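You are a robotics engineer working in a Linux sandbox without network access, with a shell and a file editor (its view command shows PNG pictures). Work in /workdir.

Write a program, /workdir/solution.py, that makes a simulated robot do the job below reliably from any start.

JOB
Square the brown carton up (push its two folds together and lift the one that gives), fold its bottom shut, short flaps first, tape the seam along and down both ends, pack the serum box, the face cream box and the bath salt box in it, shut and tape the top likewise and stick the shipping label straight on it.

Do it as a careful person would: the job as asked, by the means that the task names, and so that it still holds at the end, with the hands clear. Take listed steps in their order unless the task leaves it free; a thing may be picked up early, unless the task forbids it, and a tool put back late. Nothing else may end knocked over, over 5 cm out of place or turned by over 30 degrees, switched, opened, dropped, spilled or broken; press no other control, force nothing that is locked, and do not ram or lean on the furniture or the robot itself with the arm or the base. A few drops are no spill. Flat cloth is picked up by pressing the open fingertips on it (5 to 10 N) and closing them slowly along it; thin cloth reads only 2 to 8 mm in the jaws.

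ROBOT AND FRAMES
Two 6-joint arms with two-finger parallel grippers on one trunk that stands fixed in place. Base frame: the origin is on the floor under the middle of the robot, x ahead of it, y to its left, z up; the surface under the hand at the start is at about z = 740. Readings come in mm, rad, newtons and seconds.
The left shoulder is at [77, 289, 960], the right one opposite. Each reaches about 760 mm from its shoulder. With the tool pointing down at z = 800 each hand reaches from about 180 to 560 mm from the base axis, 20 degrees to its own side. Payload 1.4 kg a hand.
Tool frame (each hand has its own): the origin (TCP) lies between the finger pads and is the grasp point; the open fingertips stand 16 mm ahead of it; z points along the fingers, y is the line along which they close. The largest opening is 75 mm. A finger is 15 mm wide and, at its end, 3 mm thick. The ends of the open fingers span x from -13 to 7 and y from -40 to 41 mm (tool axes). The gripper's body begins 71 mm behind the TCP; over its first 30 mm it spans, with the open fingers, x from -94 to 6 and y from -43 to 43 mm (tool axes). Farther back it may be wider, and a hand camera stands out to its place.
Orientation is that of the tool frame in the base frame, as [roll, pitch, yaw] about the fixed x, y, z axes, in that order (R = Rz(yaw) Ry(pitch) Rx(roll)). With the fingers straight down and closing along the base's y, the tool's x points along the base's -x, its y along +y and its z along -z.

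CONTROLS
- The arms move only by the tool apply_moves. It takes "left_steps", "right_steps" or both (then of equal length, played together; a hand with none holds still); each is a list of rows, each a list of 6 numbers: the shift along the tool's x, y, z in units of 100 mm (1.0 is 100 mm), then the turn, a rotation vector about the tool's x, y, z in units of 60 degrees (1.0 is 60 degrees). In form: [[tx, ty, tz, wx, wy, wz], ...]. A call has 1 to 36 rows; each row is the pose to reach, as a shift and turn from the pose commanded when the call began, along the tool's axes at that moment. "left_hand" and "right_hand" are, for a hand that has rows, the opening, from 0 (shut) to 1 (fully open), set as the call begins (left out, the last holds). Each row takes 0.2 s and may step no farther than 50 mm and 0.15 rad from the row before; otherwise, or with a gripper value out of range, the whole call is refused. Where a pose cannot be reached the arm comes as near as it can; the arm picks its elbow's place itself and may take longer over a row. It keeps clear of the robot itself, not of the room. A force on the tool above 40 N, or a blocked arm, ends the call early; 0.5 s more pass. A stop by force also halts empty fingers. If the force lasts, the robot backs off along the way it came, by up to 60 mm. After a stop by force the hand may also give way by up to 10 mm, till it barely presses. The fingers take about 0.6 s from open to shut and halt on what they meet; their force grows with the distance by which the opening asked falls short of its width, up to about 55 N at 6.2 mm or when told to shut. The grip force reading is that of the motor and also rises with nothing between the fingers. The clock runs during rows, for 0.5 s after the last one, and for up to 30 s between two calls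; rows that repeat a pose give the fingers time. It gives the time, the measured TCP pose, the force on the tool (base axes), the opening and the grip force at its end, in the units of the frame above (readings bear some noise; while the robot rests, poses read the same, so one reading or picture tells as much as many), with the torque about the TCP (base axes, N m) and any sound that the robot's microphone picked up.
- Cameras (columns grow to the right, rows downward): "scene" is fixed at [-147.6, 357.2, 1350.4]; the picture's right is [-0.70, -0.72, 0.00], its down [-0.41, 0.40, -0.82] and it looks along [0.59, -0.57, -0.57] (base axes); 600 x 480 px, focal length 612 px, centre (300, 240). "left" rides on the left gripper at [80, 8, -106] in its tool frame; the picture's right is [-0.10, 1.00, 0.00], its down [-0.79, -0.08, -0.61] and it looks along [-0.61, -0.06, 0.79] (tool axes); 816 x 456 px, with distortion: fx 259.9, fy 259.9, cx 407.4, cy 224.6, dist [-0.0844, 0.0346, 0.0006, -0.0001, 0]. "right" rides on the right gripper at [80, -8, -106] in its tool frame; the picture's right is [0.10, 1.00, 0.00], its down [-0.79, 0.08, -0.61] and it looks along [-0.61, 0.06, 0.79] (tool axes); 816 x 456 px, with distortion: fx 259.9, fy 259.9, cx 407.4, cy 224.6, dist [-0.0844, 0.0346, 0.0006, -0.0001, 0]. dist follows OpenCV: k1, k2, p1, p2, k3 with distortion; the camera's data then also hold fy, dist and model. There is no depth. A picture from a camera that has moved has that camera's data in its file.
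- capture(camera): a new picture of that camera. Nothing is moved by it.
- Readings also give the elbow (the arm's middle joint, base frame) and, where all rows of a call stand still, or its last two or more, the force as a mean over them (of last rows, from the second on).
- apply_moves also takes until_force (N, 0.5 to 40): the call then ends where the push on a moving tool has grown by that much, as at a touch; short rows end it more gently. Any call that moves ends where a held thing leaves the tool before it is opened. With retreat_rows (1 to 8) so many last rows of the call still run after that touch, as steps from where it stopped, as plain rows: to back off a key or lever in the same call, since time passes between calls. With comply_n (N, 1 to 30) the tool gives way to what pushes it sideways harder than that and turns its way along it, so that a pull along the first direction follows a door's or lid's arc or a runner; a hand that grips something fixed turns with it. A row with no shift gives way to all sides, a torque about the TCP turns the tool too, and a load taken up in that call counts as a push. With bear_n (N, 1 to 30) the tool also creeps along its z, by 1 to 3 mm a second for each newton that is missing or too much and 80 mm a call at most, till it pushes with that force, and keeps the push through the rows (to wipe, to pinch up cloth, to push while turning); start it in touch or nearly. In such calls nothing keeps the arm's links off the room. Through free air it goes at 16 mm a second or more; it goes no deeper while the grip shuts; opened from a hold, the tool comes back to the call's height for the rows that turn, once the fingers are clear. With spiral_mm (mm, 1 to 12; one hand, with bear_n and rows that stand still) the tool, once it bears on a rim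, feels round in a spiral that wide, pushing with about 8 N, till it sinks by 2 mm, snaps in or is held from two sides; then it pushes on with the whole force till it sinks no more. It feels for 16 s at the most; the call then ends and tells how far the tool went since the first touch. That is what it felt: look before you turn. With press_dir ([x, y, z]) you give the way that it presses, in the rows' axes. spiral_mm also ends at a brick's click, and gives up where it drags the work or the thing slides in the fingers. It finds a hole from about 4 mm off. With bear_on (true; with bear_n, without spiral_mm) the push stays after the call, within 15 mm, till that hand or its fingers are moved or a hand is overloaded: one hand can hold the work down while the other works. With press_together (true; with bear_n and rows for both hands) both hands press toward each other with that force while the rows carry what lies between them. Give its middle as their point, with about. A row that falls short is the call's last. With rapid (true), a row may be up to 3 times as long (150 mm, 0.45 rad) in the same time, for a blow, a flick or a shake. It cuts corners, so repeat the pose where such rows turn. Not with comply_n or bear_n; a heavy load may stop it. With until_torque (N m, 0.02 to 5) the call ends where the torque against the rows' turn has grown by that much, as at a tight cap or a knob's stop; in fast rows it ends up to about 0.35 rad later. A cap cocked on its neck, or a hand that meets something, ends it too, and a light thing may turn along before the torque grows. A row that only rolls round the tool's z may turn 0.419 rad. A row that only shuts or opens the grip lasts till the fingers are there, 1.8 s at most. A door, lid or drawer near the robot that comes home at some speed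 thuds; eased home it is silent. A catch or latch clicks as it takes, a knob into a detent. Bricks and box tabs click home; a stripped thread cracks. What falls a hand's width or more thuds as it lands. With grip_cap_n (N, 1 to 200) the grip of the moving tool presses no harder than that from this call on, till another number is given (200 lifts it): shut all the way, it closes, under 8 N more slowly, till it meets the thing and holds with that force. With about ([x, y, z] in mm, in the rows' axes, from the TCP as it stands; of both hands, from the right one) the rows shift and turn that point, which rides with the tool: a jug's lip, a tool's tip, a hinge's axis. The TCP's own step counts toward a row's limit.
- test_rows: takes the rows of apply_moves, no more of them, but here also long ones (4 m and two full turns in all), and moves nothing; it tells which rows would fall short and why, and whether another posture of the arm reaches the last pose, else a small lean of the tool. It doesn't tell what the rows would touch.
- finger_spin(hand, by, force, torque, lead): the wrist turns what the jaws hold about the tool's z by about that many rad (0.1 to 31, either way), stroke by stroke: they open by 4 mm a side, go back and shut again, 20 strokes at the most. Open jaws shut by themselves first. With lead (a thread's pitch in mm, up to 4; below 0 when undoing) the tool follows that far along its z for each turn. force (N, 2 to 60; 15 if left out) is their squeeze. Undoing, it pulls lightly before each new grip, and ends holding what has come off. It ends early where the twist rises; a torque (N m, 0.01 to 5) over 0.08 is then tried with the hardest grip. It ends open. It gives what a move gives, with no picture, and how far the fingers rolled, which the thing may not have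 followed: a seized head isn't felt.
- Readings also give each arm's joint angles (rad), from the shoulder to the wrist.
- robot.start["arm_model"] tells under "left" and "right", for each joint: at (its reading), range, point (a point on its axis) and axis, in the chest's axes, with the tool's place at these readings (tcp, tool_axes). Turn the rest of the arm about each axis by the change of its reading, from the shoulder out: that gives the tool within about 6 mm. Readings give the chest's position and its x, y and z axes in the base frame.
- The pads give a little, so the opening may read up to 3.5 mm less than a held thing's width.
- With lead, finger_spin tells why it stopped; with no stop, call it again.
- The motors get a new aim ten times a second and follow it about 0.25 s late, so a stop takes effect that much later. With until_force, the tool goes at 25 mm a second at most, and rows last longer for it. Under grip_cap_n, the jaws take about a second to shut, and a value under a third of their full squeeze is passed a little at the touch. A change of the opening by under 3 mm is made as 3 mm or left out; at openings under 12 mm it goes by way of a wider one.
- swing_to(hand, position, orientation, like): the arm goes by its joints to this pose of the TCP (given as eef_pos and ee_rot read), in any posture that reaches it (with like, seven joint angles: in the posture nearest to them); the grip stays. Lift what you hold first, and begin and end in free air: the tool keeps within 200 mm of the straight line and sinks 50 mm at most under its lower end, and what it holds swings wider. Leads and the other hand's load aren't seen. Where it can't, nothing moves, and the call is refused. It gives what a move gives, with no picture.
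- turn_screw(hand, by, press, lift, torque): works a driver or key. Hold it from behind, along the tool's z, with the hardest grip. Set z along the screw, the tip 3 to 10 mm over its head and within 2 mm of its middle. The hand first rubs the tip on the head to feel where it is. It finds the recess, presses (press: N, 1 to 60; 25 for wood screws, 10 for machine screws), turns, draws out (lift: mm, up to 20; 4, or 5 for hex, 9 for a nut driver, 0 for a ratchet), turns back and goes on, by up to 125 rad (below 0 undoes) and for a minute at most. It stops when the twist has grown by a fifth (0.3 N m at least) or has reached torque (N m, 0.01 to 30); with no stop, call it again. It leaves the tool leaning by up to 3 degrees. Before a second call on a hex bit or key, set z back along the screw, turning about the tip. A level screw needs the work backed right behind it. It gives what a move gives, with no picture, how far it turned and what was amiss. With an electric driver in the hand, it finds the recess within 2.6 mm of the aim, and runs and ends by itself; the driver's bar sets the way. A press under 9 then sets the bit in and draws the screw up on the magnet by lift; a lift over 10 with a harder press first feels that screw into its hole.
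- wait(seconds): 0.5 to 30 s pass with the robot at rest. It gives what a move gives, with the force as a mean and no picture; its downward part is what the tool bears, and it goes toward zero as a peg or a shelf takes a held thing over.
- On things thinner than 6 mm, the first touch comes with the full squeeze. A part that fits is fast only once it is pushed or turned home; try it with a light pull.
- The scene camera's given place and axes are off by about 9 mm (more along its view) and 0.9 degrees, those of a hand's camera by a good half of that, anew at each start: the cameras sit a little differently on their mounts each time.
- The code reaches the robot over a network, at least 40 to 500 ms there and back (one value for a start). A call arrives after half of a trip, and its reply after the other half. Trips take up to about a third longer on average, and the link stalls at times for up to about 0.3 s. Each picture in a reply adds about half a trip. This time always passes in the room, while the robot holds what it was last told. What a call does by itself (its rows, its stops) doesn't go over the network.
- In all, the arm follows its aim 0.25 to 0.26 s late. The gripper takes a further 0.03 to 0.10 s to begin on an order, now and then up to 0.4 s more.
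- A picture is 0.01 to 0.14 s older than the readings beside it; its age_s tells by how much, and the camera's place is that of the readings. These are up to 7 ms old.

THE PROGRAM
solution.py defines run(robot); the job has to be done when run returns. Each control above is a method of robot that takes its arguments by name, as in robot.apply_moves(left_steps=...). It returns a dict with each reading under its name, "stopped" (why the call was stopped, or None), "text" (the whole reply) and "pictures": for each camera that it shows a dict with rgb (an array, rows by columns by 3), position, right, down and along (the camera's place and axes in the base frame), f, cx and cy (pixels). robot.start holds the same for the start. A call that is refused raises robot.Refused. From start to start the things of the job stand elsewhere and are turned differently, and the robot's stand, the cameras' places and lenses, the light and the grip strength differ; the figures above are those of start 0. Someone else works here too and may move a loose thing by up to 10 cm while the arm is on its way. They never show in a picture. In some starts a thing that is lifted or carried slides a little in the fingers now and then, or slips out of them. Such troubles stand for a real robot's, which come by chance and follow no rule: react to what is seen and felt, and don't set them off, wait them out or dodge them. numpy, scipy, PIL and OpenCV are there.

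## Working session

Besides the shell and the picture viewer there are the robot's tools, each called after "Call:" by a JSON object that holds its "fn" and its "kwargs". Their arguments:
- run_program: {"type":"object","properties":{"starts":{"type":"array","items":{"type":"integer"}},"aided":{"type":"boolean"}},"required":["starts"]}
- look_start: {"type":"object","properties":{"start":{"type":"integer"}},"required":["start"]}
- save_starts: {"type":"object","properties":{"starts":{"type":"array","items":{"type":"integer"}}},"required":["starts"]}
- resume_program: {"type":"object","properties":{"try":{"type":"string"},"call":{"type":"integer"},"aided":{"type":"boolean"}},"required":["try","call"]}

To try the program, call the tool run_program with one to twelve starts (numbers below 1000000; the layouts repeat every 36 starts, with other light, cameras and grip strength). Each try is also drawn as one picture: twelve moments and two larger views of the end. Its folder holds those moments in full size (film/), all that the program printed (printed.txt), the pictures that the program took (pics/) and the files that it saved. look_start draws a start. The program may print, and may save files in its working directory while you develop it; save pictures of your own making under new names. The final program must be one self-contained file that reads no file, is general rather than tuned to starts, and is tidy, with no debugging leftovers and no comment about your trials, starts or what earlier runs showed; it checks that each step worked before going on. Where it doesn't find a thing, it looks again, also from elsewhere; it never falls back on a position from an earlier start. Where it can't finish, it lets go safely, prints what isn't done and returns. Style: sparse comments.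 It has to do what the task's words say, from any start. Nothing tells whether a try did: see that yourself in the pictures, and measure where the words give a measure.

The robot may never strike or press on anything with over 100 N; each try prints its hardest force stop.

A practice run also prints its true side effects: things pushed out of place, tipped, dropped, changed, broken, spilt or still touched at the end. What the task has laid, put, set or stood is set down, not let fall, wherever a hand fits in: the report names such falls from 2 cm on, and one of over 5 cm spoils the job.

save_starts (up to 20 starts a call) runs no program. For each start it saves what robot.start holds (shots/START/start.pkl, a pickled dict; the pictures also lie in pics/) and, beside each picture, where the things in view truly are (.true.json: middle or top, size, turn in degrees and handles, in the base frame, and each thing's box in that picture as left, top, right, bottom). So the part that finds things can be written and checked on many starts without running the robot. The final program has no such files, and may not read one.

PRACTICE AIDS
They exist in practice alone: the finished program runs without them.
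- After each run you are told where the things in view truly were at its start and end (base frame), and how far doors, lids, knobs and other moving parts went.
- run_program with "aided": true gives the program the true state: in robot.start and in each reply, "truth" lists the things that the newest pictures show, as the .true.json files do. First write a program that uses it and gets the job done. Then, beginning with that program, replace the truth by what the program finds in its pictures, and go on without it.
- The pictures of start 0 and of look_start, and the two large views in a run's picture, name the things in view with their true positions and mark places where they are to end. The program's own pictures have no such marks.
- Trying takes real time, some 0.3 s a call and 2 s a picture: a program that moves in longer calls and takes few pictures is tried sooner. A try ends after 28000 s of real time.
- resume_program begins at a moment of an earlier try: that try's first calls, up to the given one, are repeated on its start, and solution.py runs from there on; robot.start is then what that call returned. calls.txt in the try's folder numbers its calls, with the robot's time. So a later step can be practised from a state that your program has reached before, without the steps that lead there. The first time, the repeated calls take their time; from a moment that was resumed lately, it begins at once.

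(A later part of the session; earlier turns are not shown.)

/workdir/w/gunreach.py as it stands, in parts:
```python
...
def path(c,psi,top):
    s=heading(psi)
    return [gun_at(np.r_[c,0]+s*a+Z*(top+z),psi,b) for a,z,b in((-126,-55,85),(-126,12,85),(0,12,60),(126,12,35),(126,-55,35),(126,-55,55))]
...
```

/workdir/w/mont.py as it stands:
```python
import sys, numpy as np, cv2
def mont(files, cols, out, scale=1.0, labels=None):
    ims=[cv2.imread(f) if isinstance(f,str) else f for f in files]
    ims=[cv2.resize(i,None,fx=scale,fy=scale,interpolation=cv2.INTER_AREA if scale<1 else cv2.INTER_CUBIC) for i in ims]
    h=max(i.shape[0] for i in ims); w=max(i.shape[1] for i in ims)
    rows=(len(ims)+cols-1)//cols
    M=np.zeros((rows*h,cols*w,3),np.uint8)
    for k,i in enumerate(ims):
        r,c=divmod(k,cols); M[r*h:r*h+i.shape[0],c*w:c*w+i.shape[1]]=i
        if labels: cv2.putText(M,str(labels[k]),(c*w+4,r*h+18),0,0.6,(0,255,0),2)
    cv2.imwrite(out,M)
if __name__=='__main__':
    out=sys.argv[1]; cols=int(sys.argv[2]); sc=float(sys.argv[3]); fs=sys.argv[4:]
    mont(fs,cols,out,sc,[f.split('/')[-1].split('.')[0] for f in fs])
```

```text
truly, at the end (base frame, mm): brown carton middle [522.0, -183.0, 792.0], turned -52.0 degrees; shipping label middle [498.0, -210.0, 845.0], turned -141.0 degrees; brown carton back top flap middle [435.0, -259.0, 843.0], turned to 90.2 degrees (shut 90.0, open 0.0); brown carton back wall middle [405.0, -282.0, 792.0], turned to 92.2 degrees (shut 90.0, open 0.0); brown carton right top flap middle [509.0, -291.0, 839.0], turned to 90.0 degrees (shut 90.0, open 0.0); brown carton left top flap middle [419.0, -174.0, 839.0], turned to 90.0 degrees (shut 90.0, open 0.0); brown carton front top flap middle [492.0, -206.0, 843.0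], turned to 90.3 degrees (shut 90.0, open 0.0); brown carton right wall middle [533.0, -320.0, 792.0], turned to 87.8 degrees (shut 90.0, open 0.0); brown carton left wall middle [394.0, -145.0, 792.0], turned to 87.8 degrees (shut 90.0, open 0.0); red tape gun middle [363.0, -593.0, 769.0], turned 5.0 degrees; face oil bottle middle [600.0, 505.0, 777.0], turned -90.0 degrees; pink pyjama shorts middle [621.0, 284.0, 781.0], its own corners (two of the hem, then the upper outer ends) [[577.0, 299.0, 745.0], [585.0, 188.0, 746.0], [698.0, 184.0, 745.0], [720.0, 313.0, 747.0]], the middle of its top edge [649.0, 218.0, 745.0], 17% lying open; washing basket middle [625.0, 264.0, 780.0], turned -90.0 degrees; wrapped face soap middle [595.0, 590.0, 759.0], turned -90.0 degrees
truly, parts that move: brown carton front bottom flap turns from 90 (shut) to 0 (open) degrees: 0 at the start, -11.3 to 90.3 on the way, 90 at the end; brown carton left bottom flap turns from 90 (shut) to 0 (open) degrees: 0 at the start, 0 to 157 on the way, 89.7 at the end; brown carton left wall turns from 90 (shut) to 0 (open) degrees: 2 at the start, 2 to 135 on the way, 87.8 at the end; brown carton back bottom flap turns from 90 (shut) to 0 (open) degrees: 0 at the start, -19.8 to 90.3 on the way, 90 at the end; brown carton back wall turns from 90 (shut) to 0 (open) degrees: 178 at the start, 45 to 178 on the way, 92.2 at the end; brown carton front top flap turns from 90 (shut) to 0 (open) degrees: 0 at the start, -12.7 to 90.3 on the way, 90.3 at the end; brown carton left top flap turns from 90 (shut) to 0 (open) degrees: 0 at the start, -13.5 to 158.1 on the way, 90 at the end; brown carton back top flap turns from 90 (shut) to 0 (open) degrees: 0 at the start, -12.3 to 90.3 on the way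, 90.2 at the end
starting over: the bath salt box had to be slid
done

start 210: the program ran to its end; ended at 375 s after 170 calls; force stops 0; side effects: none; picture: runs/117_start210/film.png
truly, at the start (base frame, mm): brown carton middle [394.0, -6.0, 742.0], turned -91.0 degrees; serum box middle [321.0, 291.0, 759.0], turned 89.0 degrees; brown carton inside top [350.0, -5.0, 818.0], turned -91.0 degrees; face cream box middle [415.0, 295.0, 760.0], turned -89.0 degrees; bath salt box middle [412.0, 183.0, 756.0], turned 152.0 degrees; shipping label middle [576.0, 180.0, 815.0], turned -110.0 degrees; brown carton front bottom flap middle [305.0, -4.0, 742.0], turned to 0.0 degrees (shut 90.0, open 0.0); brown carton back bottom flap middle [302.0, -154.0, 751.0], turned to 0.0 degrees (shut 90.0, open 0.0); brown carton left bottom flap middle [310.0, 31.0, 748.0], turned to 0.0 degrees (shut 90.0, open 0.0); brown carton right bottom flap middle [305.0, -189.0, 744.0], turned to -0.0 degrees (shut 90.0, open 0.0); brown carton back wall middle [391.0, -156.0, 751.0], turned to 178.0 degrees (shut 90.0, open 0.0); brown carton left wall middle [395.0, 29.0, 748.0], turned to 2.0 degrees (shut 90.0, open 0.0); brown carton right wall middle [390.0, -191.0, 744.0], turned to 2.0 degrees (shut 90.0, open 0.0); label feeder middle [600.0, 171.0, 777.0], turned -110.0 degrees; brown carton front top flap middle [483.0, -8.0, 742.0], turned to 0.0 degrees (shut 90.0, open 0.0); brown carton left top flap middle [480.0, 27.0, 748.0], turned to 0.0 degrees (shut 90.0, open 0.0)
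truly, at the end (base frame, mm): brown carton middle [366.0, 52.0, 742.0], turned 10.0 degrees; serum box middle [321.0, 291.0, 759.0], turned 89.0 degrees; brown carton inside top [374.0, 8.0, 818.0], turned 10.0 degrees; face cream box middle [415.0, 295.0, 760.0], turned -88.0 degrees; bath salt box middle [411.0, 237.0, 756.0], turned -169.0 degrees; shipping label middle [576.0, 180.0, 815.0], turned -110.0 degrees; brown carton back top flap middle [345.0, 138.0, 895.0], turned to 1.0 degrees (shut 90.0, open 0.0); brown carton left top flap middle [238.0, 116.0, 819.0], turned to 0.5 degrees (shut 90.0, open 0.0); red tape gun middle [495.0, -479.0, 769.0], turned 20.0 degrees; brown carton right top flap middle [458.0, 154.0, 818.0], turned to 0.4 degrees (shut 90.0, open 0.0); brown carton back wall middle [360.0, 51.0, 895.0], turned to 87.7 degrees (shut 90.0, open 0.0); brown carton left wall middle [253.0, 32.0, 819.0], turned to 92.3 degrees (shut 90.0, open 0.0); brown carton back bottom flap middle [373.0, -25.0, 868.0], turned to 45.7 degrees (shut 90.0, open 0.0); brown carton right wall middle [473.0, 71.0, 819.0], turned to 92.3 degrees (shut 90.0, open 0.0); brown carton left bottom flap middle [299.0, -8.0, 820.0], turned to 88.6 degrees (shut 90.0, open 0.0); brown carton right bottom flap middle [444.0, 17.0, 817.0], turned to 88.7 degrees (shut 90.0, open 0.0)
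truly, parts that move: brown carton front bottom flap turns from 90 (shut) to 0 (open) degrees: 0 at the start, -15.5 to 81.8 on the way, 42.2 at the end; brown carton back bottom flap turns from 90 (shut) to 0 (open) degrees: 0 at the start, -15.4 to 81.3 on the way, 45.7 at the end; brown carton left bottom flap turns from 90 (shut) to 0 (open) degrees: 0 at the start, 0 to 161.3 on the way, 88.6 at the end; brown carton right bottom flap turns from 90 (shut) to 0 (open) degrees: -0 at the start, -0 to 162 on the way, 88.7 at the end; brown carton back wall turns from 90 (shut) to 0 (open) degrees: 178 at the start, 45 to 178 on the way, 87.7 at the end; brown carton left wall turns from 90 (shut) to 0 (open) degrees: 2 at the start, 2 to 135 on the way, 92.3 at the end; brown carton right wall turns from 90 (shut) to 0 (open) degrees: 2 at the start, 2 to 135 on the way, 92.3 at the end; brown carton front top flap turns from 90 (shut) to 0 (open) degrees: 0 at the start, 0 to 1.7 on the way, 0.9 at the end
breaking off: stopped in row 22 (left hand): the arm was blocked; the commanded pose is now the measured one
folding its bottom shut failed: the carton is not to be seen
not done: folding its bottom shut, taping its bottom, turning it upright, packing the boxes, folding its top shut, taping its top, sticking the label on

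start 211: the program ran to its end; ended at 933 s after 406 calls; force stops 0; side effects: none; picture: runs/117_start211/film.png
truly, at the start (base frame, mm): brown carton middle [485.0, -210.0, 742.0], turned -90.0 degrees; serum box middle [363.0, 26.0, 759.0], turned -145.0 degrees; brown carton inside top [440.0, -210.0, 818.0], turned -90.0 degrees; face cream box middle [470.0, 135.0, 760.0], turned -90.0 degrees; bath salt box middle [494.0, -34.0, 756.0], turned 78.0 degrees; shipping label middle [599.0, 60.0, 815.0], turned -90.0 degrees; brown carton left bottom flap middle [400.0, -175.0, 748.0], turned to 0.0 degrees (shut 90.0, open 0.0); brown carton front bottom flap middle [396.0, -210.0, 742.0], turned to 0.0 degrees (shut 90.0, open 0.0); brown carton left wall middle [485.0, -175.0, 748.0], turned to 2.0 degrees (shut 90.0, open 0.0); brown carton back bottom flap middle [396.0, -360.0, 751.0], turned to 0.0 degrees (shut 90.0, open 0.0); brown carton right bottom flap middle [400.0, -395.0, 744.0], turned to -0.0 degrees (shut 90.0, open 0.0); label feeder middle [625.0, 60.0, 777.0], turned -90.0 degrees; brown carton back wall middle [485.0, -360.0, 751.0], turned to 178.0 degrees (shut 90.0, open 0.0); brown carton left top flap middle [570.0, -175.0, 748.0], turned to 0.0 degrees (shut 90.0, open 0.0); brown carton front top flap middle [574.0, -210.0, 742.0], turned to 0.0 degrees (shut 90.0, open 0.0); brown carton right wall middle [485.0, -395.0, 744.0], turned to 2.0 degrees (shut 90.0, open 0.0)
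truly, at the end (base frame, mm): brown carton middle [554.0, -169.0, 792.0], turned -45.0 degrees; shipping label middle [529.0, -199.0, 845.0], turned -136.0 degrees; brown carton back top flap middle [474.0, -253.0, 843.0], turned to 90.4 degrees (shut 90.0, open 0.0); brown carton back wall middle [447.0, -280.0, 792.0], turned to 91.4 degrees (shut 90.0, open 0.0); brown carton left top flap middle [449.0, -171.0, 835.0], turned to 95.6 degrees (shut 90.0, open 0.0); brown carton right top flap middle [552.0, -278.0, 836.0], turned to 95.4 degrees (shut 90.0, open 0.0); brown carton front top flap middle [527.0, -196.0, 843.0], turned to 90.5 degrees (shut 90.0, open 0.0); brown carton left wall middle [422.0, -145.0, 792.0], turned to 88.6 degrees (shut 90.0, open 0.0); brown carton right wall middle [579.0, -304.0, 792.0], turned to 88.6 degrees (shut 90.0, open 0.0); red tape gun middle [489.0, -623.0, 769.0], turned 2.0 degrees
truly, parts that move: brown carton left bottom flap turns from 90 (shut) to 0 (open) degrees: 0 at the start, 0 to 164.4 on the way, 89.7 at the end; brown carton front bottom flap turns from 90 (shut) to 0 (open) degrees: 0 at the start, -13.7 to 90.4 on the way, 90 at the end; brown carton left wall turns from 90 (shut) to 0 (open) degrees: 2 at the start, 2 to 135 on the way, 88.6 at the end; brown carton back bottom flap turns from 90 (shut) to 0 (open) degrees: 0 at the start, -19.7 to 90.4 on the way, 90 at the end; brown carton right bottom flap turns from 90 (shut) to 0 (open) degrees: -0 at the start, -0 to 159.8 on the way, 89.7 at the end; brown carton back wall turns from 90 (shut) to 0 (open) degrees: 178 at the start, 45 to 178 on the way, 91.4 at the end; brown carton left top flap turns from 90 (shut) to 0 (open) degrees: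 0 at the start, -15.6 to 162 on the way, 95.6 at the end; brown carton front top flap turns from 90 (shut) to 0 (open) degrees: 0 at the start, -17.5 to 90.6 on the way, 90.5 at the end
done

start 212: the program ran to its end; ended at 951 s after 448 calls; force stops 0; side effects: none; picture: runs/117_start212/film.png
truly, at the start (base frame, mm): brown carton middle [552.0, -100.0, 742.0], turned -108.0 degrees; serum box middle [446.0, 137.0, 759.0], turned -79.0 degrees; brown carton inside top [510.0, -87.0, 818.0], turned -108.0 degrees; face cream box middle [520.0, 235.0, 760.0], turned -90.0 degrees; bath salt box middle [552.0, 143.0, 756.0], turned -25.0 degrees; shipping label middle [649.0, 160.0, 815.0], turned -90.0 degrees; brown carton back bottom flap middle [422.0, -216.0, 751.0], turned to 0.0 degrees (shut 90.0, open 0.0); brown carton right bottom flap middle [415.0, -251.0, 744.0], turned to -0.0 degrees (shut 90.0, open 0.0); brown carton front bottom flap middle [468.0, -73.0, 742.0], turned to 0.0 degrees (shut 90.0, open 0.0); brown carton left bottom flap middle [482.0, -41.0, 748.0], turned to 0.0 degrees (shut 90.0, open 0.0); brown carton back wall middle [506.0, -243.0, 751.0], turned to 178.0 degrees (shut 90.0, open 0.0); brown carton left wall middle [563.0, -67.0, 748.0], turned to 2.0 degrees (shut 90.0, open 0.0); brown carton back top flap middle [591.0, -270.0, 751.0], turned to 0.0 degrees (shut 90.0, open 0.0); brown carton front top flap middle [637.0, -128.0, 742.0], turned to 0.0 degrees (shut 90.0, open 0.0); brown carton left top flap middle [644.0, -93.0, 748.0], turned to 0.0 degrees (shut 90.0, open 0.0)
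truly, at the end (base frame, mm): brown carton middle [537.0, -151.0, 792.0], turned -46.0 degrees; shipping label middle [515.0, -181.0, 845.0], turned -136.0 degrees; brown carton back top flap middle [458.0, -236.0, 843.0], turned to 90.3 degrees (shut 90.0, open 0.0); brown carton back wall middle [430.0, -263.0, 792.0], turned to 92.2 degrees (shut 90.0, open 0.0); brown carton right top flap middle [534.0, -261.0, 838.0], turned to 91.7 degrees (shut 90.0, open 0.0); brown carton left top flap middle [433.0, -153.0, 839.0], turned to 90.0 degrees (shut 90.0, open 0.0); brown carton front top flap middle [509.0, -178.0, 843.0], turned to 90.3 degrees (shut 90.0, open 0.0); brown carton left wall middle [405.0, -127.0, 792.0], turned to 87.8 degrees (shut 90.0, open 0.0); brown carton right wall middle [562.0, -287.0, 792.0], turned to 87.8 degrees (shut 90.0, open 0.0); red tape gun middle [534.0, -522.0, 769.0], turned -1.0 degrees
truly, parts that move: brown carton back bottom flap turns from 90 (shut) to 0 (open) degrees: 0 at the start, -20.7 to 90.3 on the way, 90 at the end; brown carton right bottom flap turns from 90 (shut) to 0 (open) degrees: -0 at the start, -0 to 157.9 on the way, 89.8 at the end; brown carton front bottom flap turns from 90 (shut) to 0 (open) degrees: 0 at the start, -13.4 to 90.3 on the way, 90 at the end; brown carton left bottom flap turns from 90 (shut) to 0 (open) degrees: 0 at the start, 0 to 159 on the way, 89.7 at the end; brown carton back wall turns from 90 (shut) to 0 (open) degrees: 178 at the start, 45 to 178 on the way, 92.2 at the end; brown carton left wall turns from 90 (shut) to 0 (open) degrees: 2 at the start, 2 to 135 on the way, 87.8 at the end; brown carton back top flap turns from 90 (shut) to 0 (open) degrees: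 0 at the start, -13.9 to 90.4 on the way, 90.3 at the end; brown carton front top flap turns from 90 (shut) to 0 (open) degrees: 0 at the start, -19.8 to 90.3 on the way, 90.3 at the end
breaking off: stopped in row 5 (right hand): the held thing left the tool; the commanded pose is now the measured one
done

start 213: the program ran to its end; ended at 1037 s after 406 calls; force stops 0; side effects: none; picture: runs/117_start213/film.png
truly, at the start (base frame, mm): brown carton middle [509.0, -225.0, 742.0], turned -91.0 degrees; serum box middle [397.0, 84.0, 759.0], turned -86.0 degrees; brown carton inside top [464.0, -224.0, 818.0], turned -91.0 degrees; face cream box middle [478.0, 129.0, 760.0], turned -97.0 degrees; bath salt box middle [499.0, -6.0, 756.0], turned -122.0 degrees; shipping label middle [676.0, 68.0, 815.0], turned -94.0 degrees; brown carton left bottom flap middle [425.0, -188.0, 748.0], turned to 0.0 degrees (shut 90.0, open 0.0); brown carton front bottom flap middle [420.0, -223.0, 742.0], turned to 0.0 degrees (shut 90.0, open 0.0); brown carton left wall middle [510.0, -190.0, 748.0], turned to 2.0 degrees (shut 90.0, open 0.0); brown carton back bottom flap middle [418.0, -373.0, 751.0], turned to 0.0 degrees (shut 90.0, open 0.0); brown carton back wall middle [507.0, -375.0, 751.0], turned to 178.0 degrees (shut 90.0, open 0.0); brown carton left top flap middle [594.0, -191.0, 748.0], turned to 0.0 degrees (shut 90.0, open 0.0); brown carton front top flap middle [598.0, -226.0, 742.0], turned to 0.0 degrees (shut 90.0, open 0.0); brown carton back top flap middle [596.0, -376.0, 751.0], turned to 0.0 degrees (shut 90.0, open 0.0)
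truly, at the end (base frame, mm): brown carton middle [526.0, -185.0, 792.0], turned -46.0 degrees; shipping label middle [503.0, -215.0, 845.0], turned -136.0 degrees; brown carton back top flap middle [447.0, -269.0, 843.0], turned to 90.4 degrees (shut 90.0, open 0.0); brown carton back wall middle [420.0, -295.0, 792.0], turned to 92.1 degrees (shut 90.0, open 0.0); brown carton left top flap middle [422.0, -186.0, 836.0], turned to 95.4 degrees (shut 90.0, open 0.0); brown carton right top flap middle [523.0, -294.0, 836.0], turned to 95.2 degrees (shut 90.0, open 0.0); brown carton front top flap middle [499.0, -211.0, 843.0], turned to 90.5 degrees (shut 90.0, open 0.0); brown carton left wall middle [395.0, -160.0, 792.0], turned to 87.9 degrees (shut 90.0, open 0.0); brown carton right wall middle [551.0, -320.0, 792.0], turned to 87.9 degrees (shut 90.0, open 0.0); red tape gun middle [563.0, -609.0, 769.0], turned -9.0 degrees
truly, parts that move: brown carton left bottom flap turns from 90 (shut) to 0 (open) degrees: 0 at the start, 0 to 161.1 on the way, 89.7 at the end; brown carton front bottom flap turns from 90 (shut) to 0 (open) degrees: 0 at the start, -11.5 to 90.5 on the way, 90 at the end; brown carton left wall turns from 90 (shut) to 0 (open) degrees: 2 at the start, 2 to 135 on the way, 87.9 at the end; brown carton back bottom flap turns from 90 (shut) to 0 (open) degrees: 0 at the start, -13.8 to 90.5 on the way, 90 at the end; brown carton back wall turns from 90 (shut) to 0 (open) degrees: 178 at the start, 45 to 178 on the way, 92.1 at the end; brown carton left top flap turns from 90 (shut) to 0 (open) degrees: 0 at the start, -15.3 to 160.4 on the way, 95.4 at the end; brown carton front top flap turns from 90 (shut) to 0 (open) degrees: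 0 at the start, -20.3 to 90.5 on the way, 90.5 at the end; brown carton back top flap turns from 90 (shut) to 0 (open) degrees: 0 at the start, -11.8 to 90.5 on the way, 90.4 at the end
done

start 221: the program ran to its end; ended at 881 s after 427 calls; force stops 0; side effects: none; picture: runs/117_start221/film.png
truly, at the start (base frame, mm): brown carton middle [415.0, -123.0, 742.0], turned -110.0 degrees; serum box middle [307.0, 283.0, 759.0], turned 91.0 degrees; brown carton inside top [373.0, -107.0, 818.0], turned -110.0 degrees; face cream box middle [404.0, 290.0, 760.0], turned -84.0 degrees; bath salt box middle [451.0, 185.0, 756.0], turned -36.0 degrees; shipping label middle [602.0, 195.0, 815.0], turned -75.0 degrees; brown carton front bottom flap middle [332.0, -92.0, 742.0], turned to 0.0 degrees (shut 90.0, open 0.0); brown carton left bottom flap middle [348.0, -60.0, 748.0], turned to 0.0 degrees (shut 90.0, open 0.0); brown carton back bottom flap middle [280.0, -233.0, 751.0], turned to 0.0 degrees (shut 90.0, open 0.0); brown carton left wall middle [427.0, -90.0, 748.0], turned to 2.0 degrees (shut 90.0, open 0.0); brown carton back wall middle [363.0, -263.0, 751.0], turned to 178.0 degrees (shut 90.0, open 0.0); brown carton left top flap middle [507.0, -120.0, 748.0], turned to 0.0 degrees (shut 90.0, open 0.0); brown carton front top flap middle [499.0, -154.0, 742.0], turned to 0.0 degrees (shut 90.0, open 0.0); brown carton back top flap middle [446.0, -294.0, 751.0], turned to 0.0 degrees (shut 90.0, open 0.0); label feeder middle [627.0, 202.0, 777.0], turned -75.0 degrees; red tape gun middle [426.0, -466.0, 769.0], turned -7.0 degrees
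truly, at the end (base frame, mm): brown carton middle [557.0, -195.0, 792.0], turned -49.0 degrees; shipping label middle [534.0, -227.0, 845.0], turned -139.0 degrees; brown carton back top flap middle [475.0, -276.0, 843.0], turned to 90.4 degrees (shut 90.0, open 0.0); brown carton back wall middle [446.0, -301.0, 792.0], turned to 92.4 degrees (shut 90.0, open 0.0); red tape gun middle [419.0, -464.0, 769.0], turned -8.0 degrees; brown carton left top flap middle [454.0, -192.0, 837.0], turned to 93.0 degrees (shut 90.0, open 0.0); brown carton right top flap middle [549.0, -304.0, 836.0], turned to 94.6 degrees (shut 90.0, open 0.0); brown carton front top flap middle [529.0, -220.0, 843.0], turned to 90.3 degrees (shut 90.0, open 0.0); brown carton left wall middle [428.0, -164.0, 792.0], turned to 87.6 degrees (shut 90.0, open 0.0); brown carton right wall middle [576.0, -332.0, 792.0], turned to 87.6 degrees (shut 90.0, open 0.0); label feeder middle [627.0, 202.0, 777.0], turned -75.0 degrees; pink pyjama shorts middle [671.0, 434.0, 781.0], its own corners (two of the hem, then the upper outer ends) [[627.0, 449.0, 745.0], [635.0, 338.0, 746.0], [748.0, 334.0, 745.0], [770.0, 463.0, 747.0]], the middle of its top edge [699.0, 368.0, 745.0], 17% lying open; washing basket middle [675.0, 414.0, 780.0], turned -90.0 degrees
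truly, parts that move: brown carton front bottom flap turns from 90 (shut) to 0 (open) degrees: 0 at the start, -14.9 to 90.3 on the way, 90 at the end; brown carton left bottom flap turns from 90 (shut) to 0 (open) degrees: 0 at the start, 0 to 161 on the way, 89.7 at the end; brown carton back bottom flap turns from 90 (shut) to 0 (open) degrees: 0 at the start, -23.6 to 90.1 on the way, 90 at the end; brown carton left wall turns from 90 (shut) to 0 (open) degrees: 2 at the start, 2 to 135 on the way, 87.6 at the end; brown carton back wall turns from 90 (shut) to 0 (open) degrees: 178 at the start, 45 to 178 on the way, 92.4 at the end; brown carton left top flap turns from 90 (shut) to 0 (open) degrees: 0 at the start, -15.2 to 158.5 on the way, 93 at the end; brown carton front top flap turns from 90 (shut) to 0 (open) degrees: 0 at the start, -19.6 to 90.3 on the way, 90.3 at the end; brown carton back top flap turns from 90 (shut) to 0 (open) degrees: 0 at the start, -14.1 to 90.5 on the way, 90.4 at the end
done

start 227: the program ran to its end; ended at 1099 s after 463 calls; force stops 0; side effects: none; picture: runs/117_start227/film.png
truly, at the start (base frame, mm): brown carton middle [468.0, -340.0, 742.0], turned -116.0 degrees; serum box middle [324.0, 59.0, 759.0], turned 73.0 degrees; brown carton inside top [427.0, -321.0, 818.0], turned -116.0 degrees; face cream box middle [434.0, 89.0, 760.0], turned -93.0 degrees; bath salt box middle [380.0, -77.0, 756.0], turned 102.0 degrees; shipping label middle [607.0, -38.0, 815.0], turned -77.0 degrees; brown carton left bottom flap middle [406.0, -272.0, 748.0], turned to 0.0 degrees (shut 90.0, open 0.0); brown carton front bottom flap middle [387.0, -302.0, 742.0], turned to 0.0 degrees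 (shut 90.0, open 0.0); brown carton back bottom flap middle [323.0, -437.0, 751.0], turned to 0.0 degrees (shut 90.0, open 0.0); brown carton left wall middle [483.0, -308.0, 748.0], turned to 2.0 degrees (shut 90.0, open 0.0); brown carton right bottom flap middle [311.0, -470.0, 744.0], turned to -0.0 degrees (shut 90.0, open 0.0); brown carton back wall middle [403.0, -475.0, 751.0], turned to 178.0 degrees (shut 90.0, open 0.0); brown carton right wall middle [388.0, -507.0, 744.0], turned to 2.0 degrees (shut 90.0, open 0.0); brown carton left top flap middle [559.0, -345.0, 748.0], turned to 0.0 degrees (shut 90.0, open 0.0); brown carton front top flap middle [548.0, -378.0, 742.0], turned to 0.0 degrees (shut 90.0, open 0.0); brown carton back top flap middle [483.0, -514.0, 751.0], turned to 0.0 degrees (shut 90.0, open 0.0)
truly, at the end (base frame, mm): brown carton middle [542.0, -186.0, 792.0], turned -48.0 degrees; shipping label middle [513.0, -216.0, 845.0], turned -138.0 degrees; brown carton back top flap middle [458.0, -265.0, 843.0], turned to 90.3 degrees (shut 90.0, open 0.0); brown carton back wall middle [430.0, -291.0, 792.0], turned to 91.6 degrees (shut 90.0, open 0.0); brown carton left top flap middle [438.0, -182.0, 839.0], turned to 90.2 degrees (shut 90.0, open 0.0); brown carton right top flap middle [534.0, -294.0, 839.0], turned to 90.7 degrees (shut 90.0, open 0.0); brown carton front top flap middle [513.0, -211.0, 843.0], turned to 90.3 degrees (shut 90.0, open 0.0); brown carton left wall middle [411.0, -155.0, 792.0], turned to 88.4 degrees (shut 90.0, open 0.0); brown carton right wall middle [560.0, -322.0, 792.0], turned to 88.4 degrees (shut 90.0, open 0.0); face oil bottle middle [650.0, 455.0, 777.0], turned -90.0 degrees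; red tape gun middle [477.0, -688.0, 769.0], turned 11.0 degrees; wrapped face soap middle [645.0, 540.0, 759.0], turned -90.0 degrees; pink pyjama shorts middle [671.0, 234.0, 781.0], its own corners (two of the hem, then the upper outer ends) [[627.0, 249.0, 745.0], [635.0, 138.0, 746.0], [748.0, 134.0, 745.0], [770.0, 263.0, 747.0]], the middle of its top edge [699.0, 168.0, 745.0], 17% lying open
truly, parts that move: brown carton left bottom flap turns from 90 (shut) to 0 (open) degrees: 0 at the start, -0.1 to 160.4 on the way, 89.7 at the end; brown carton front bottom flap turns from 90 (shut) to 0 (open) degrees: 0 at the start, -13.5 to 90.3 on the way, 90 at the end; brown carton back bottom flap turns from 90 (shut) to 0 (open) degrees: 0 at the start, -27.4 to 90.3 on the way, 90 at the end; brown carton left wall turns from 90 (shut) to 0 (open) degrees: 2 at the start, 2 to 135 on the way, 88.4 at the end; brown carton right bottom flap turns from 90 (shut) to 0 (open) degrees: -0 at the start, -0 to 163.1 on the way, 89.7 at the end; brown carton back wall turns from 90 (shut) to 0 (open) degrees: 178 at the start, 45 to 178 on the way, 91.6 at the end; brown carton right wall turns from 90 (shut) to 0 (open) degrees: 2 at the start, 2 to 135 on the way, 88.4 at the end; brown carton left top flap turns from 90 (shut) to 0 (open) degrees: 0 at the start, -13.4 to 160.8 on the way, 90.2 at the end
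breaking off: the tape does not take
starting over: the face cream box has moved
done
```

```bash
cd /workdir; cmp solution.py old/final_v4.py && echo final; sed -i 's/^    conf=\[\(.*\)\]\[0\]$/    conf=([\1]+[len([p for p in P if p[0]<last[0]-85])])[0]/' w/t_verify.py; python w/t_verify.py 117 w/v1.png 204 205 206 207 208 209; python w/t_verify.py 117 w/v2.png 211 212 213 221 227; cat runs/117_start210/printed.txt; tail -45 runs/117_start210/calls.txt | tr '\n' ';'; ls runs/117_start210/pics | grep png | awk -F_ '$1>110' | tr '\n' ' '
```

```text
final
204 [216, 406]
205 [238, 440]
206 [227, 415]
207 [240, 458]
208 [202, 408]
209 [215, 418]
211 [216, 415]
212 [261, 460]
213 [211, 417]
221 [221, 437]
227 [208, 249, 442]
breaking off: stopped in row 22 (left hand): the arm was blocked; the commanded pose is now the measured one
folding its bottom shut failed: the carton is not to be seen
not done: folding its bottom shut, taping its bottom, turning it upright, packing the boxes, folding its top shut, taping its top, sticking the label on
126 280.6 s apply_moves;127 285.4 s apply_moves;128 291.1 s wait;129 292.9 s apply_moves;130 294.0 s apply_moves;131 295.3 s apply_moves;132 297.4 s apply_moves;133 299.8 s apply_moves;134 299.9 s capture;135 300.2 s capture;136 308.0 s apply_moves;137 308.1 s capture;138 309.8 s apply_moves;139 312.2 s apply_moves;140 317.8 s apply_moves;141 318.7 s swing_to;142 319.6 s swing_to;143 320.8 s apply_moves;144 322.1 s apply_moves;145 323.7 s apply_moves;146 326.0 s apply_moves;147 328.3 s apply_moves;148 328.5 s capture;149 328.7 s capture;150 335.5 s apply_moves;151 335.6 s capture;152 335.9 s capture;153 344.2 s apply_moves;154 344.4 s capture;155 344.6 s capture;156 354.5 s apply_moves;157 355.7 s apply_moves;158 357.4 s apply_moves;159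 360.8 s apply_moves;160 360.9 s capture;161 362.7 s apply_moves;162 364.4 s apply_moves;163 365.8 s apply_moves;164 367.6 s apply_moves;165 369.7 s apply_moves;166 370.7 s apply_moves;167 372.2 s apply_moves;168 373.2 s apply_moves;169 373.4 s capture;170 375.4 s apply_moves;113_left.png 114_right.png 118_left.png 119_right.png 131_left.png 132_right.png 135_left.png 136_right.png 145_left.png 146_right.png 148_left.png 159_left.png 160_right.png 163_left.png 175_left.png 176_right.png 178_left.png 179_right.png 182_left.png 183_right.png 188_right.png 198_right.png 
```

View /workdir/w/v1.png

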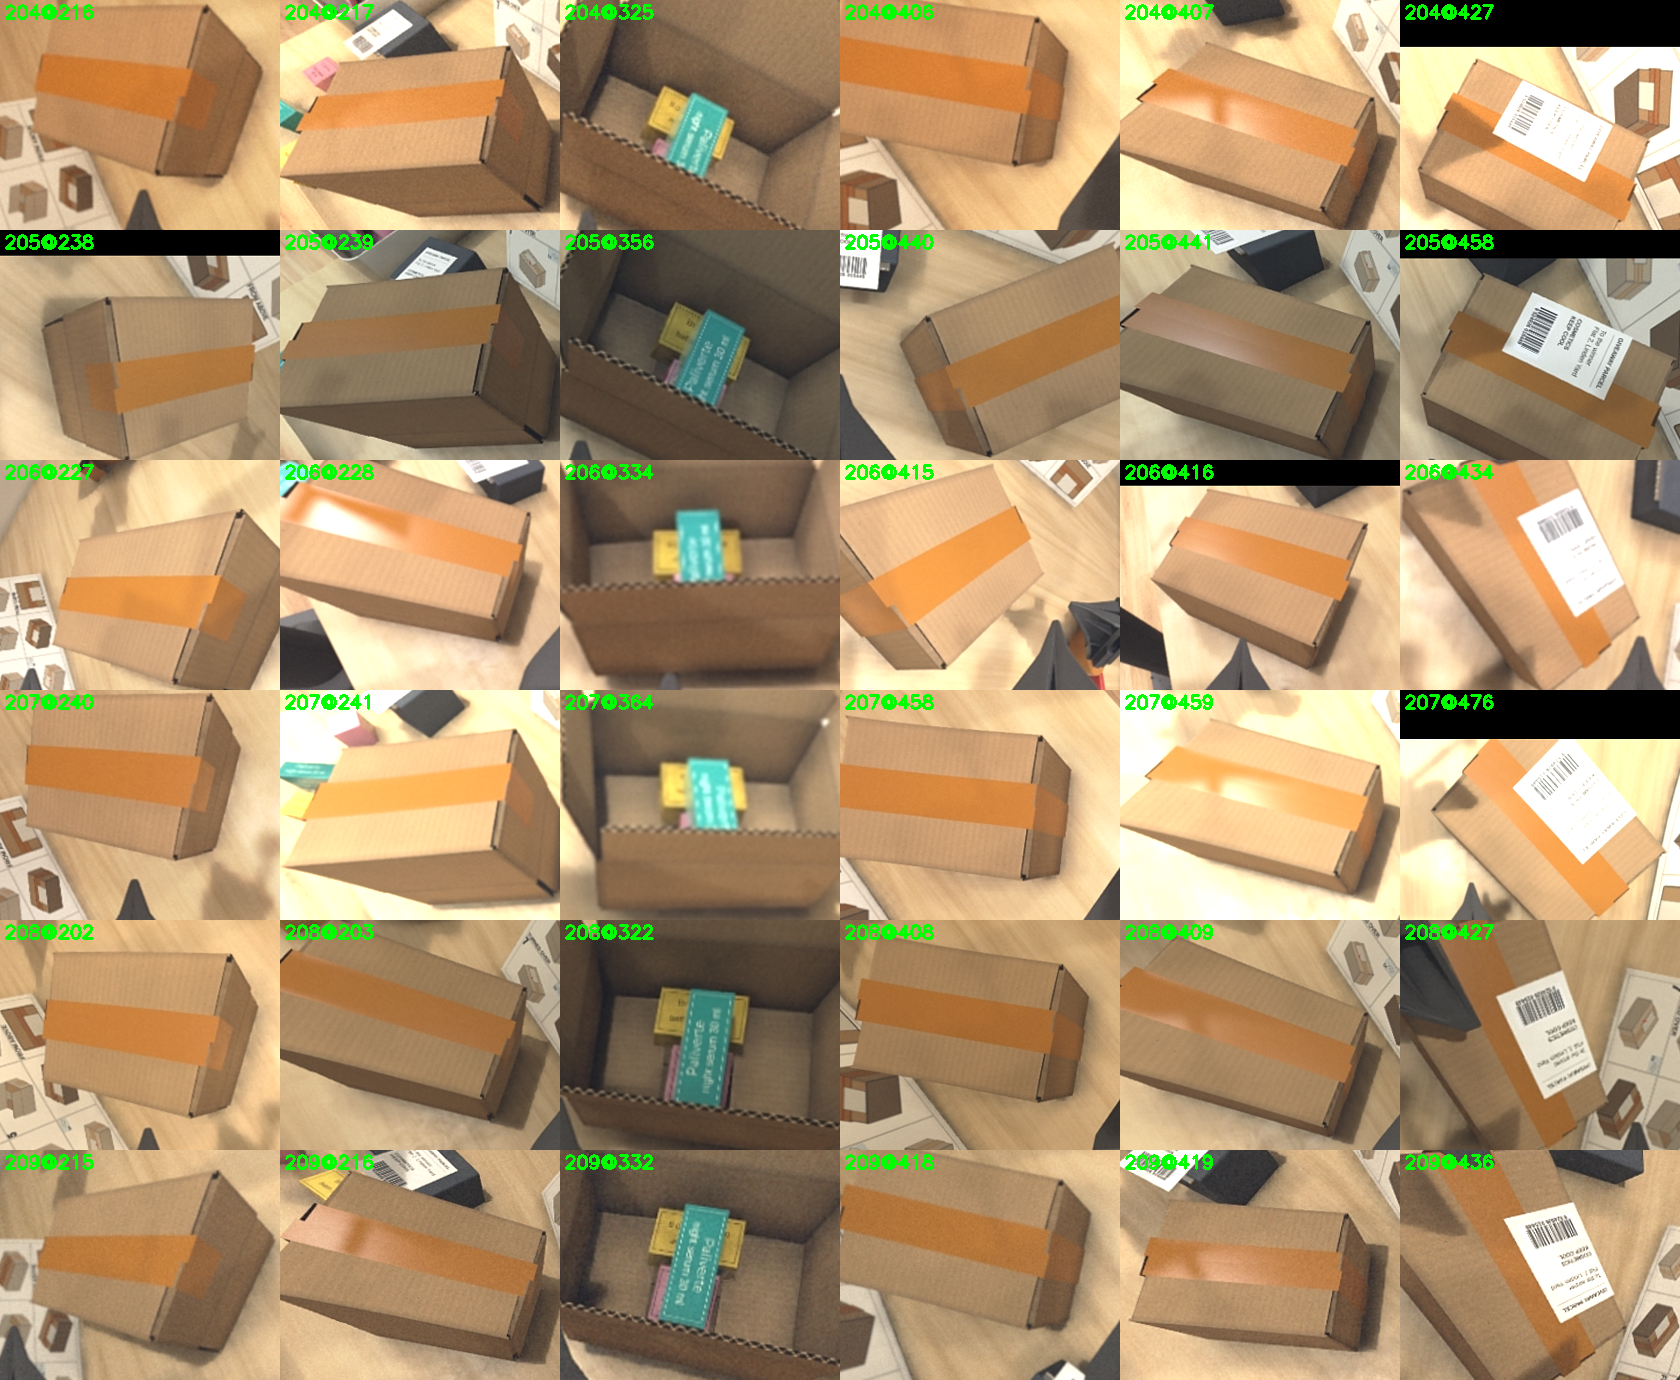

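View /workdir/w/v2.png

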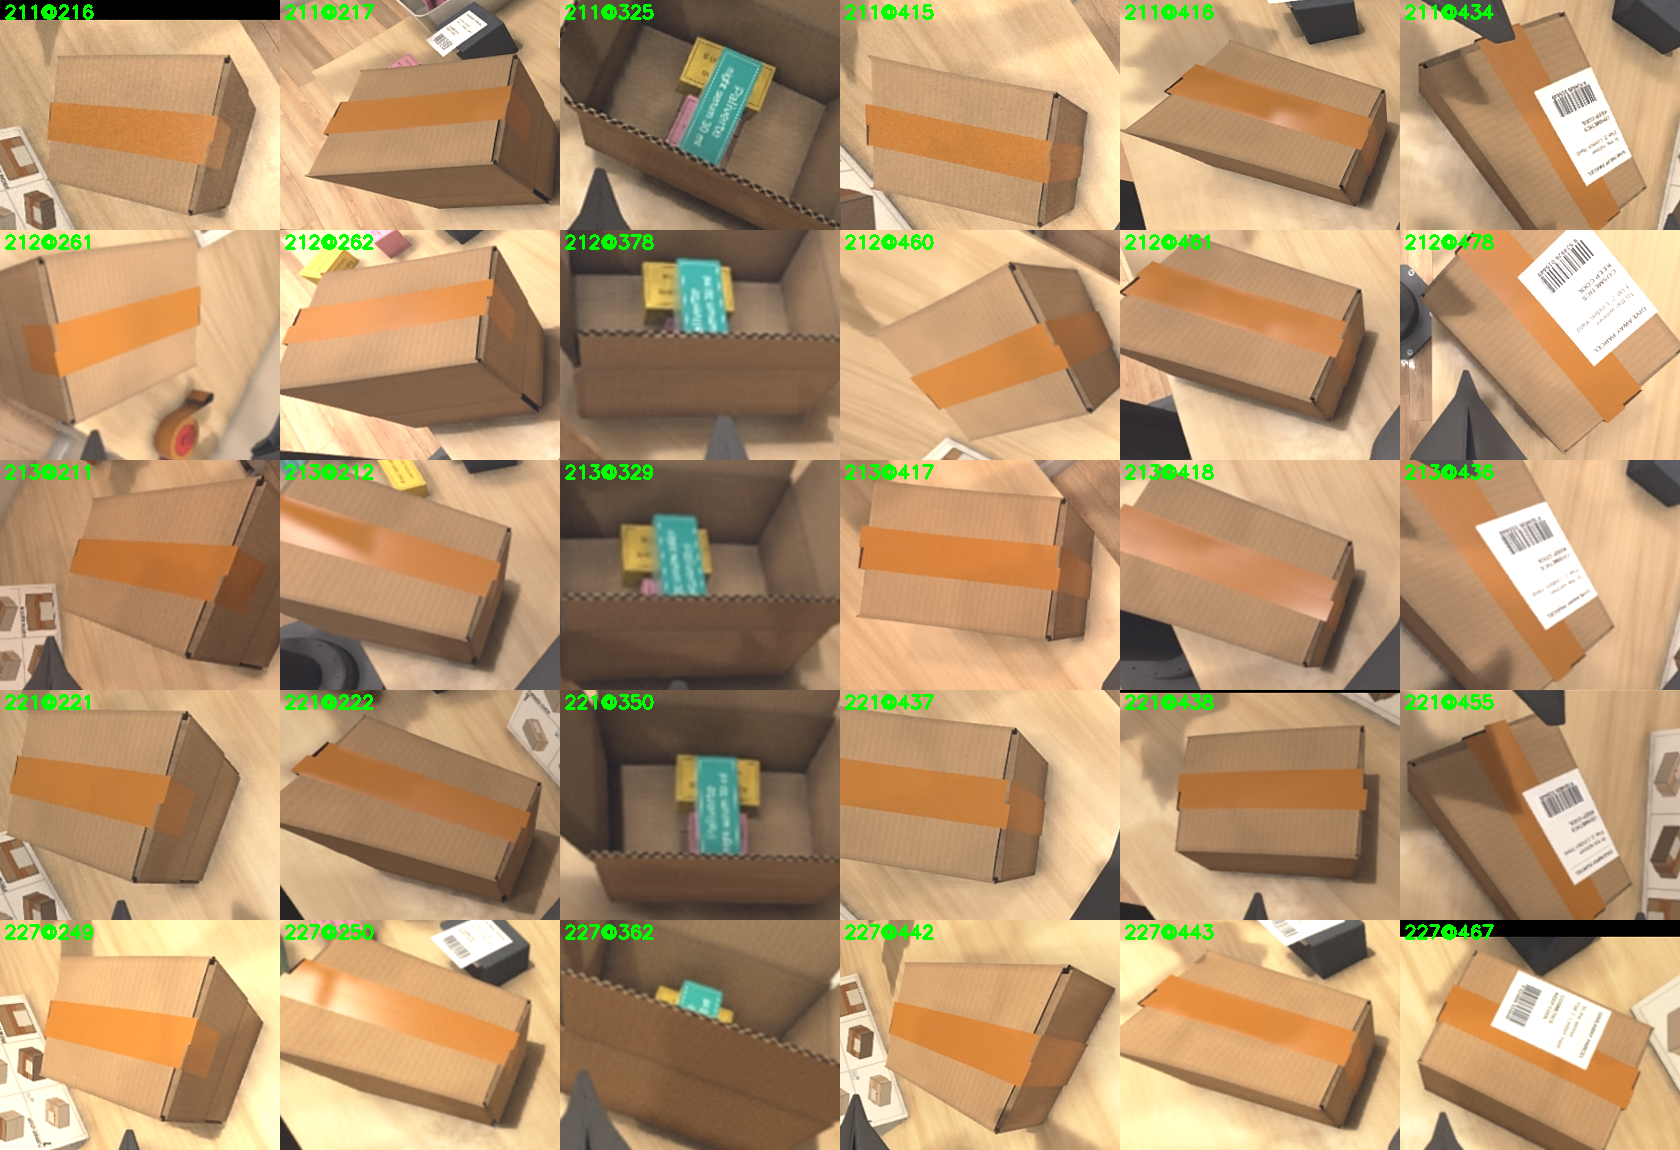

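View /workdir/runs/117_start210/film.png

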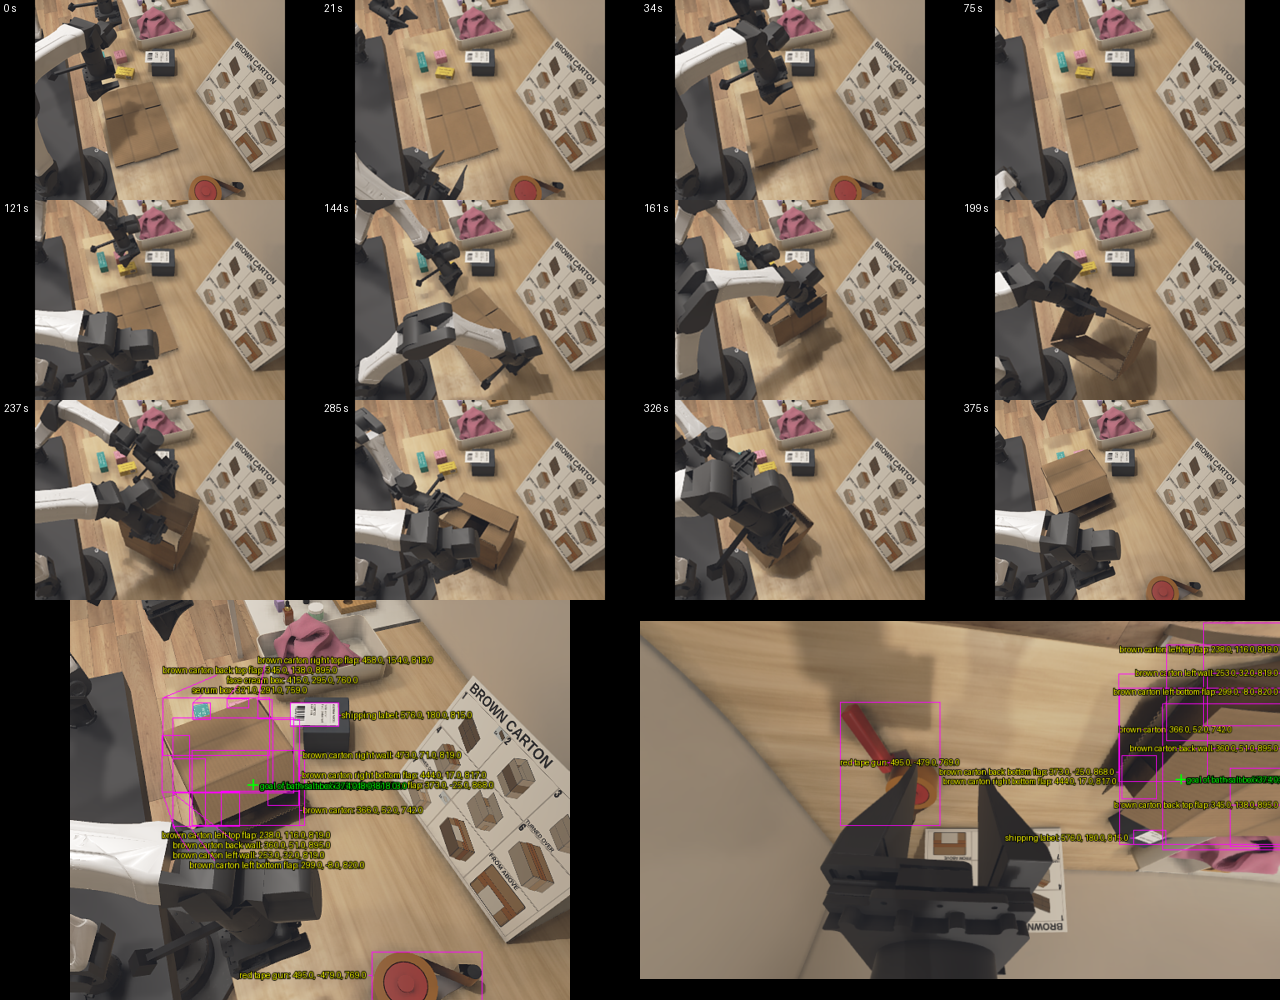

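```bash
cd /workdir; P=runs/117_start210/pics; python w/mont.py w/c.png 3 0.6 $P/159_left.png $P/160_right.png $P/163_left.png $P/175_left.png $P/176_right.png $P/178_left.png $P/179_right.png runs/117_start210/film/10_*.png runs/117_start210/film/11_*.png; sed -n '/def fold_long/,/^    def fold_flaps/p' lib/c_flaps.py | head -70
python - <<'E'
import glob,os,cv2,sys
sys.path.insert(0,'/workdir/w'); from mont import mont
ims=[];lab=[]
for s in (204,205,206,207,208,209,211,212,213,221,227):
    f=sorted(glob.glob(f'/workdir/runs/117_start{s}/film/11_*.png'))[0]; ims.append(f); lab.append(s)
mont(ims,4,'/workdir/w/v3.png',0.65,lab)
E
```

```text
    def fold_long(self, name):
        """Creases a long flap; the hand bears down on it, so that the carton neither slides nor tips."""
        c = self.carton
        near, *T = self.long_ways(c, name).best()
        self.approach_carton(lambda: self.reach("left", near, 36), ["left"])
        self.go(mm=15, left=T[0])
        self.grip("left", 45, 3)
        self.show('flap held')  #D
        self.go(mm=12, rad=0.1, left=[(T[0], -6 * Z)] + [(K, self.left.bearable(K, -CREASING_PUSH * Z)) for K in T[1:]])
        self.call("wait", seconds=5)
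        self.show('creased')  #D
        self.go(mm=12, left=[(T[-2], -5 * Z), (T[-3], -2 * Z)])
        c.angle[name] = 44.0
        self.ungrip("left", 24, 1, left=T[-3])
        self.go(mm=20, left=T[-3] @ pose([0, 0, -50]))

    def folded(self, names, least):
        return min(self.carton.angle[k] for k in names) > least

    def open_wide(self, names):
        act = self.spread_long if names == "BF" else self.spread_short
        self.persist(act, self.track, lambda: max(self.carton.angle[k] for k in names) < -3, 3,
                     lambda: max(self.carton.angle[k] for k in names) < 4)

    def fold_flaps(self):
```

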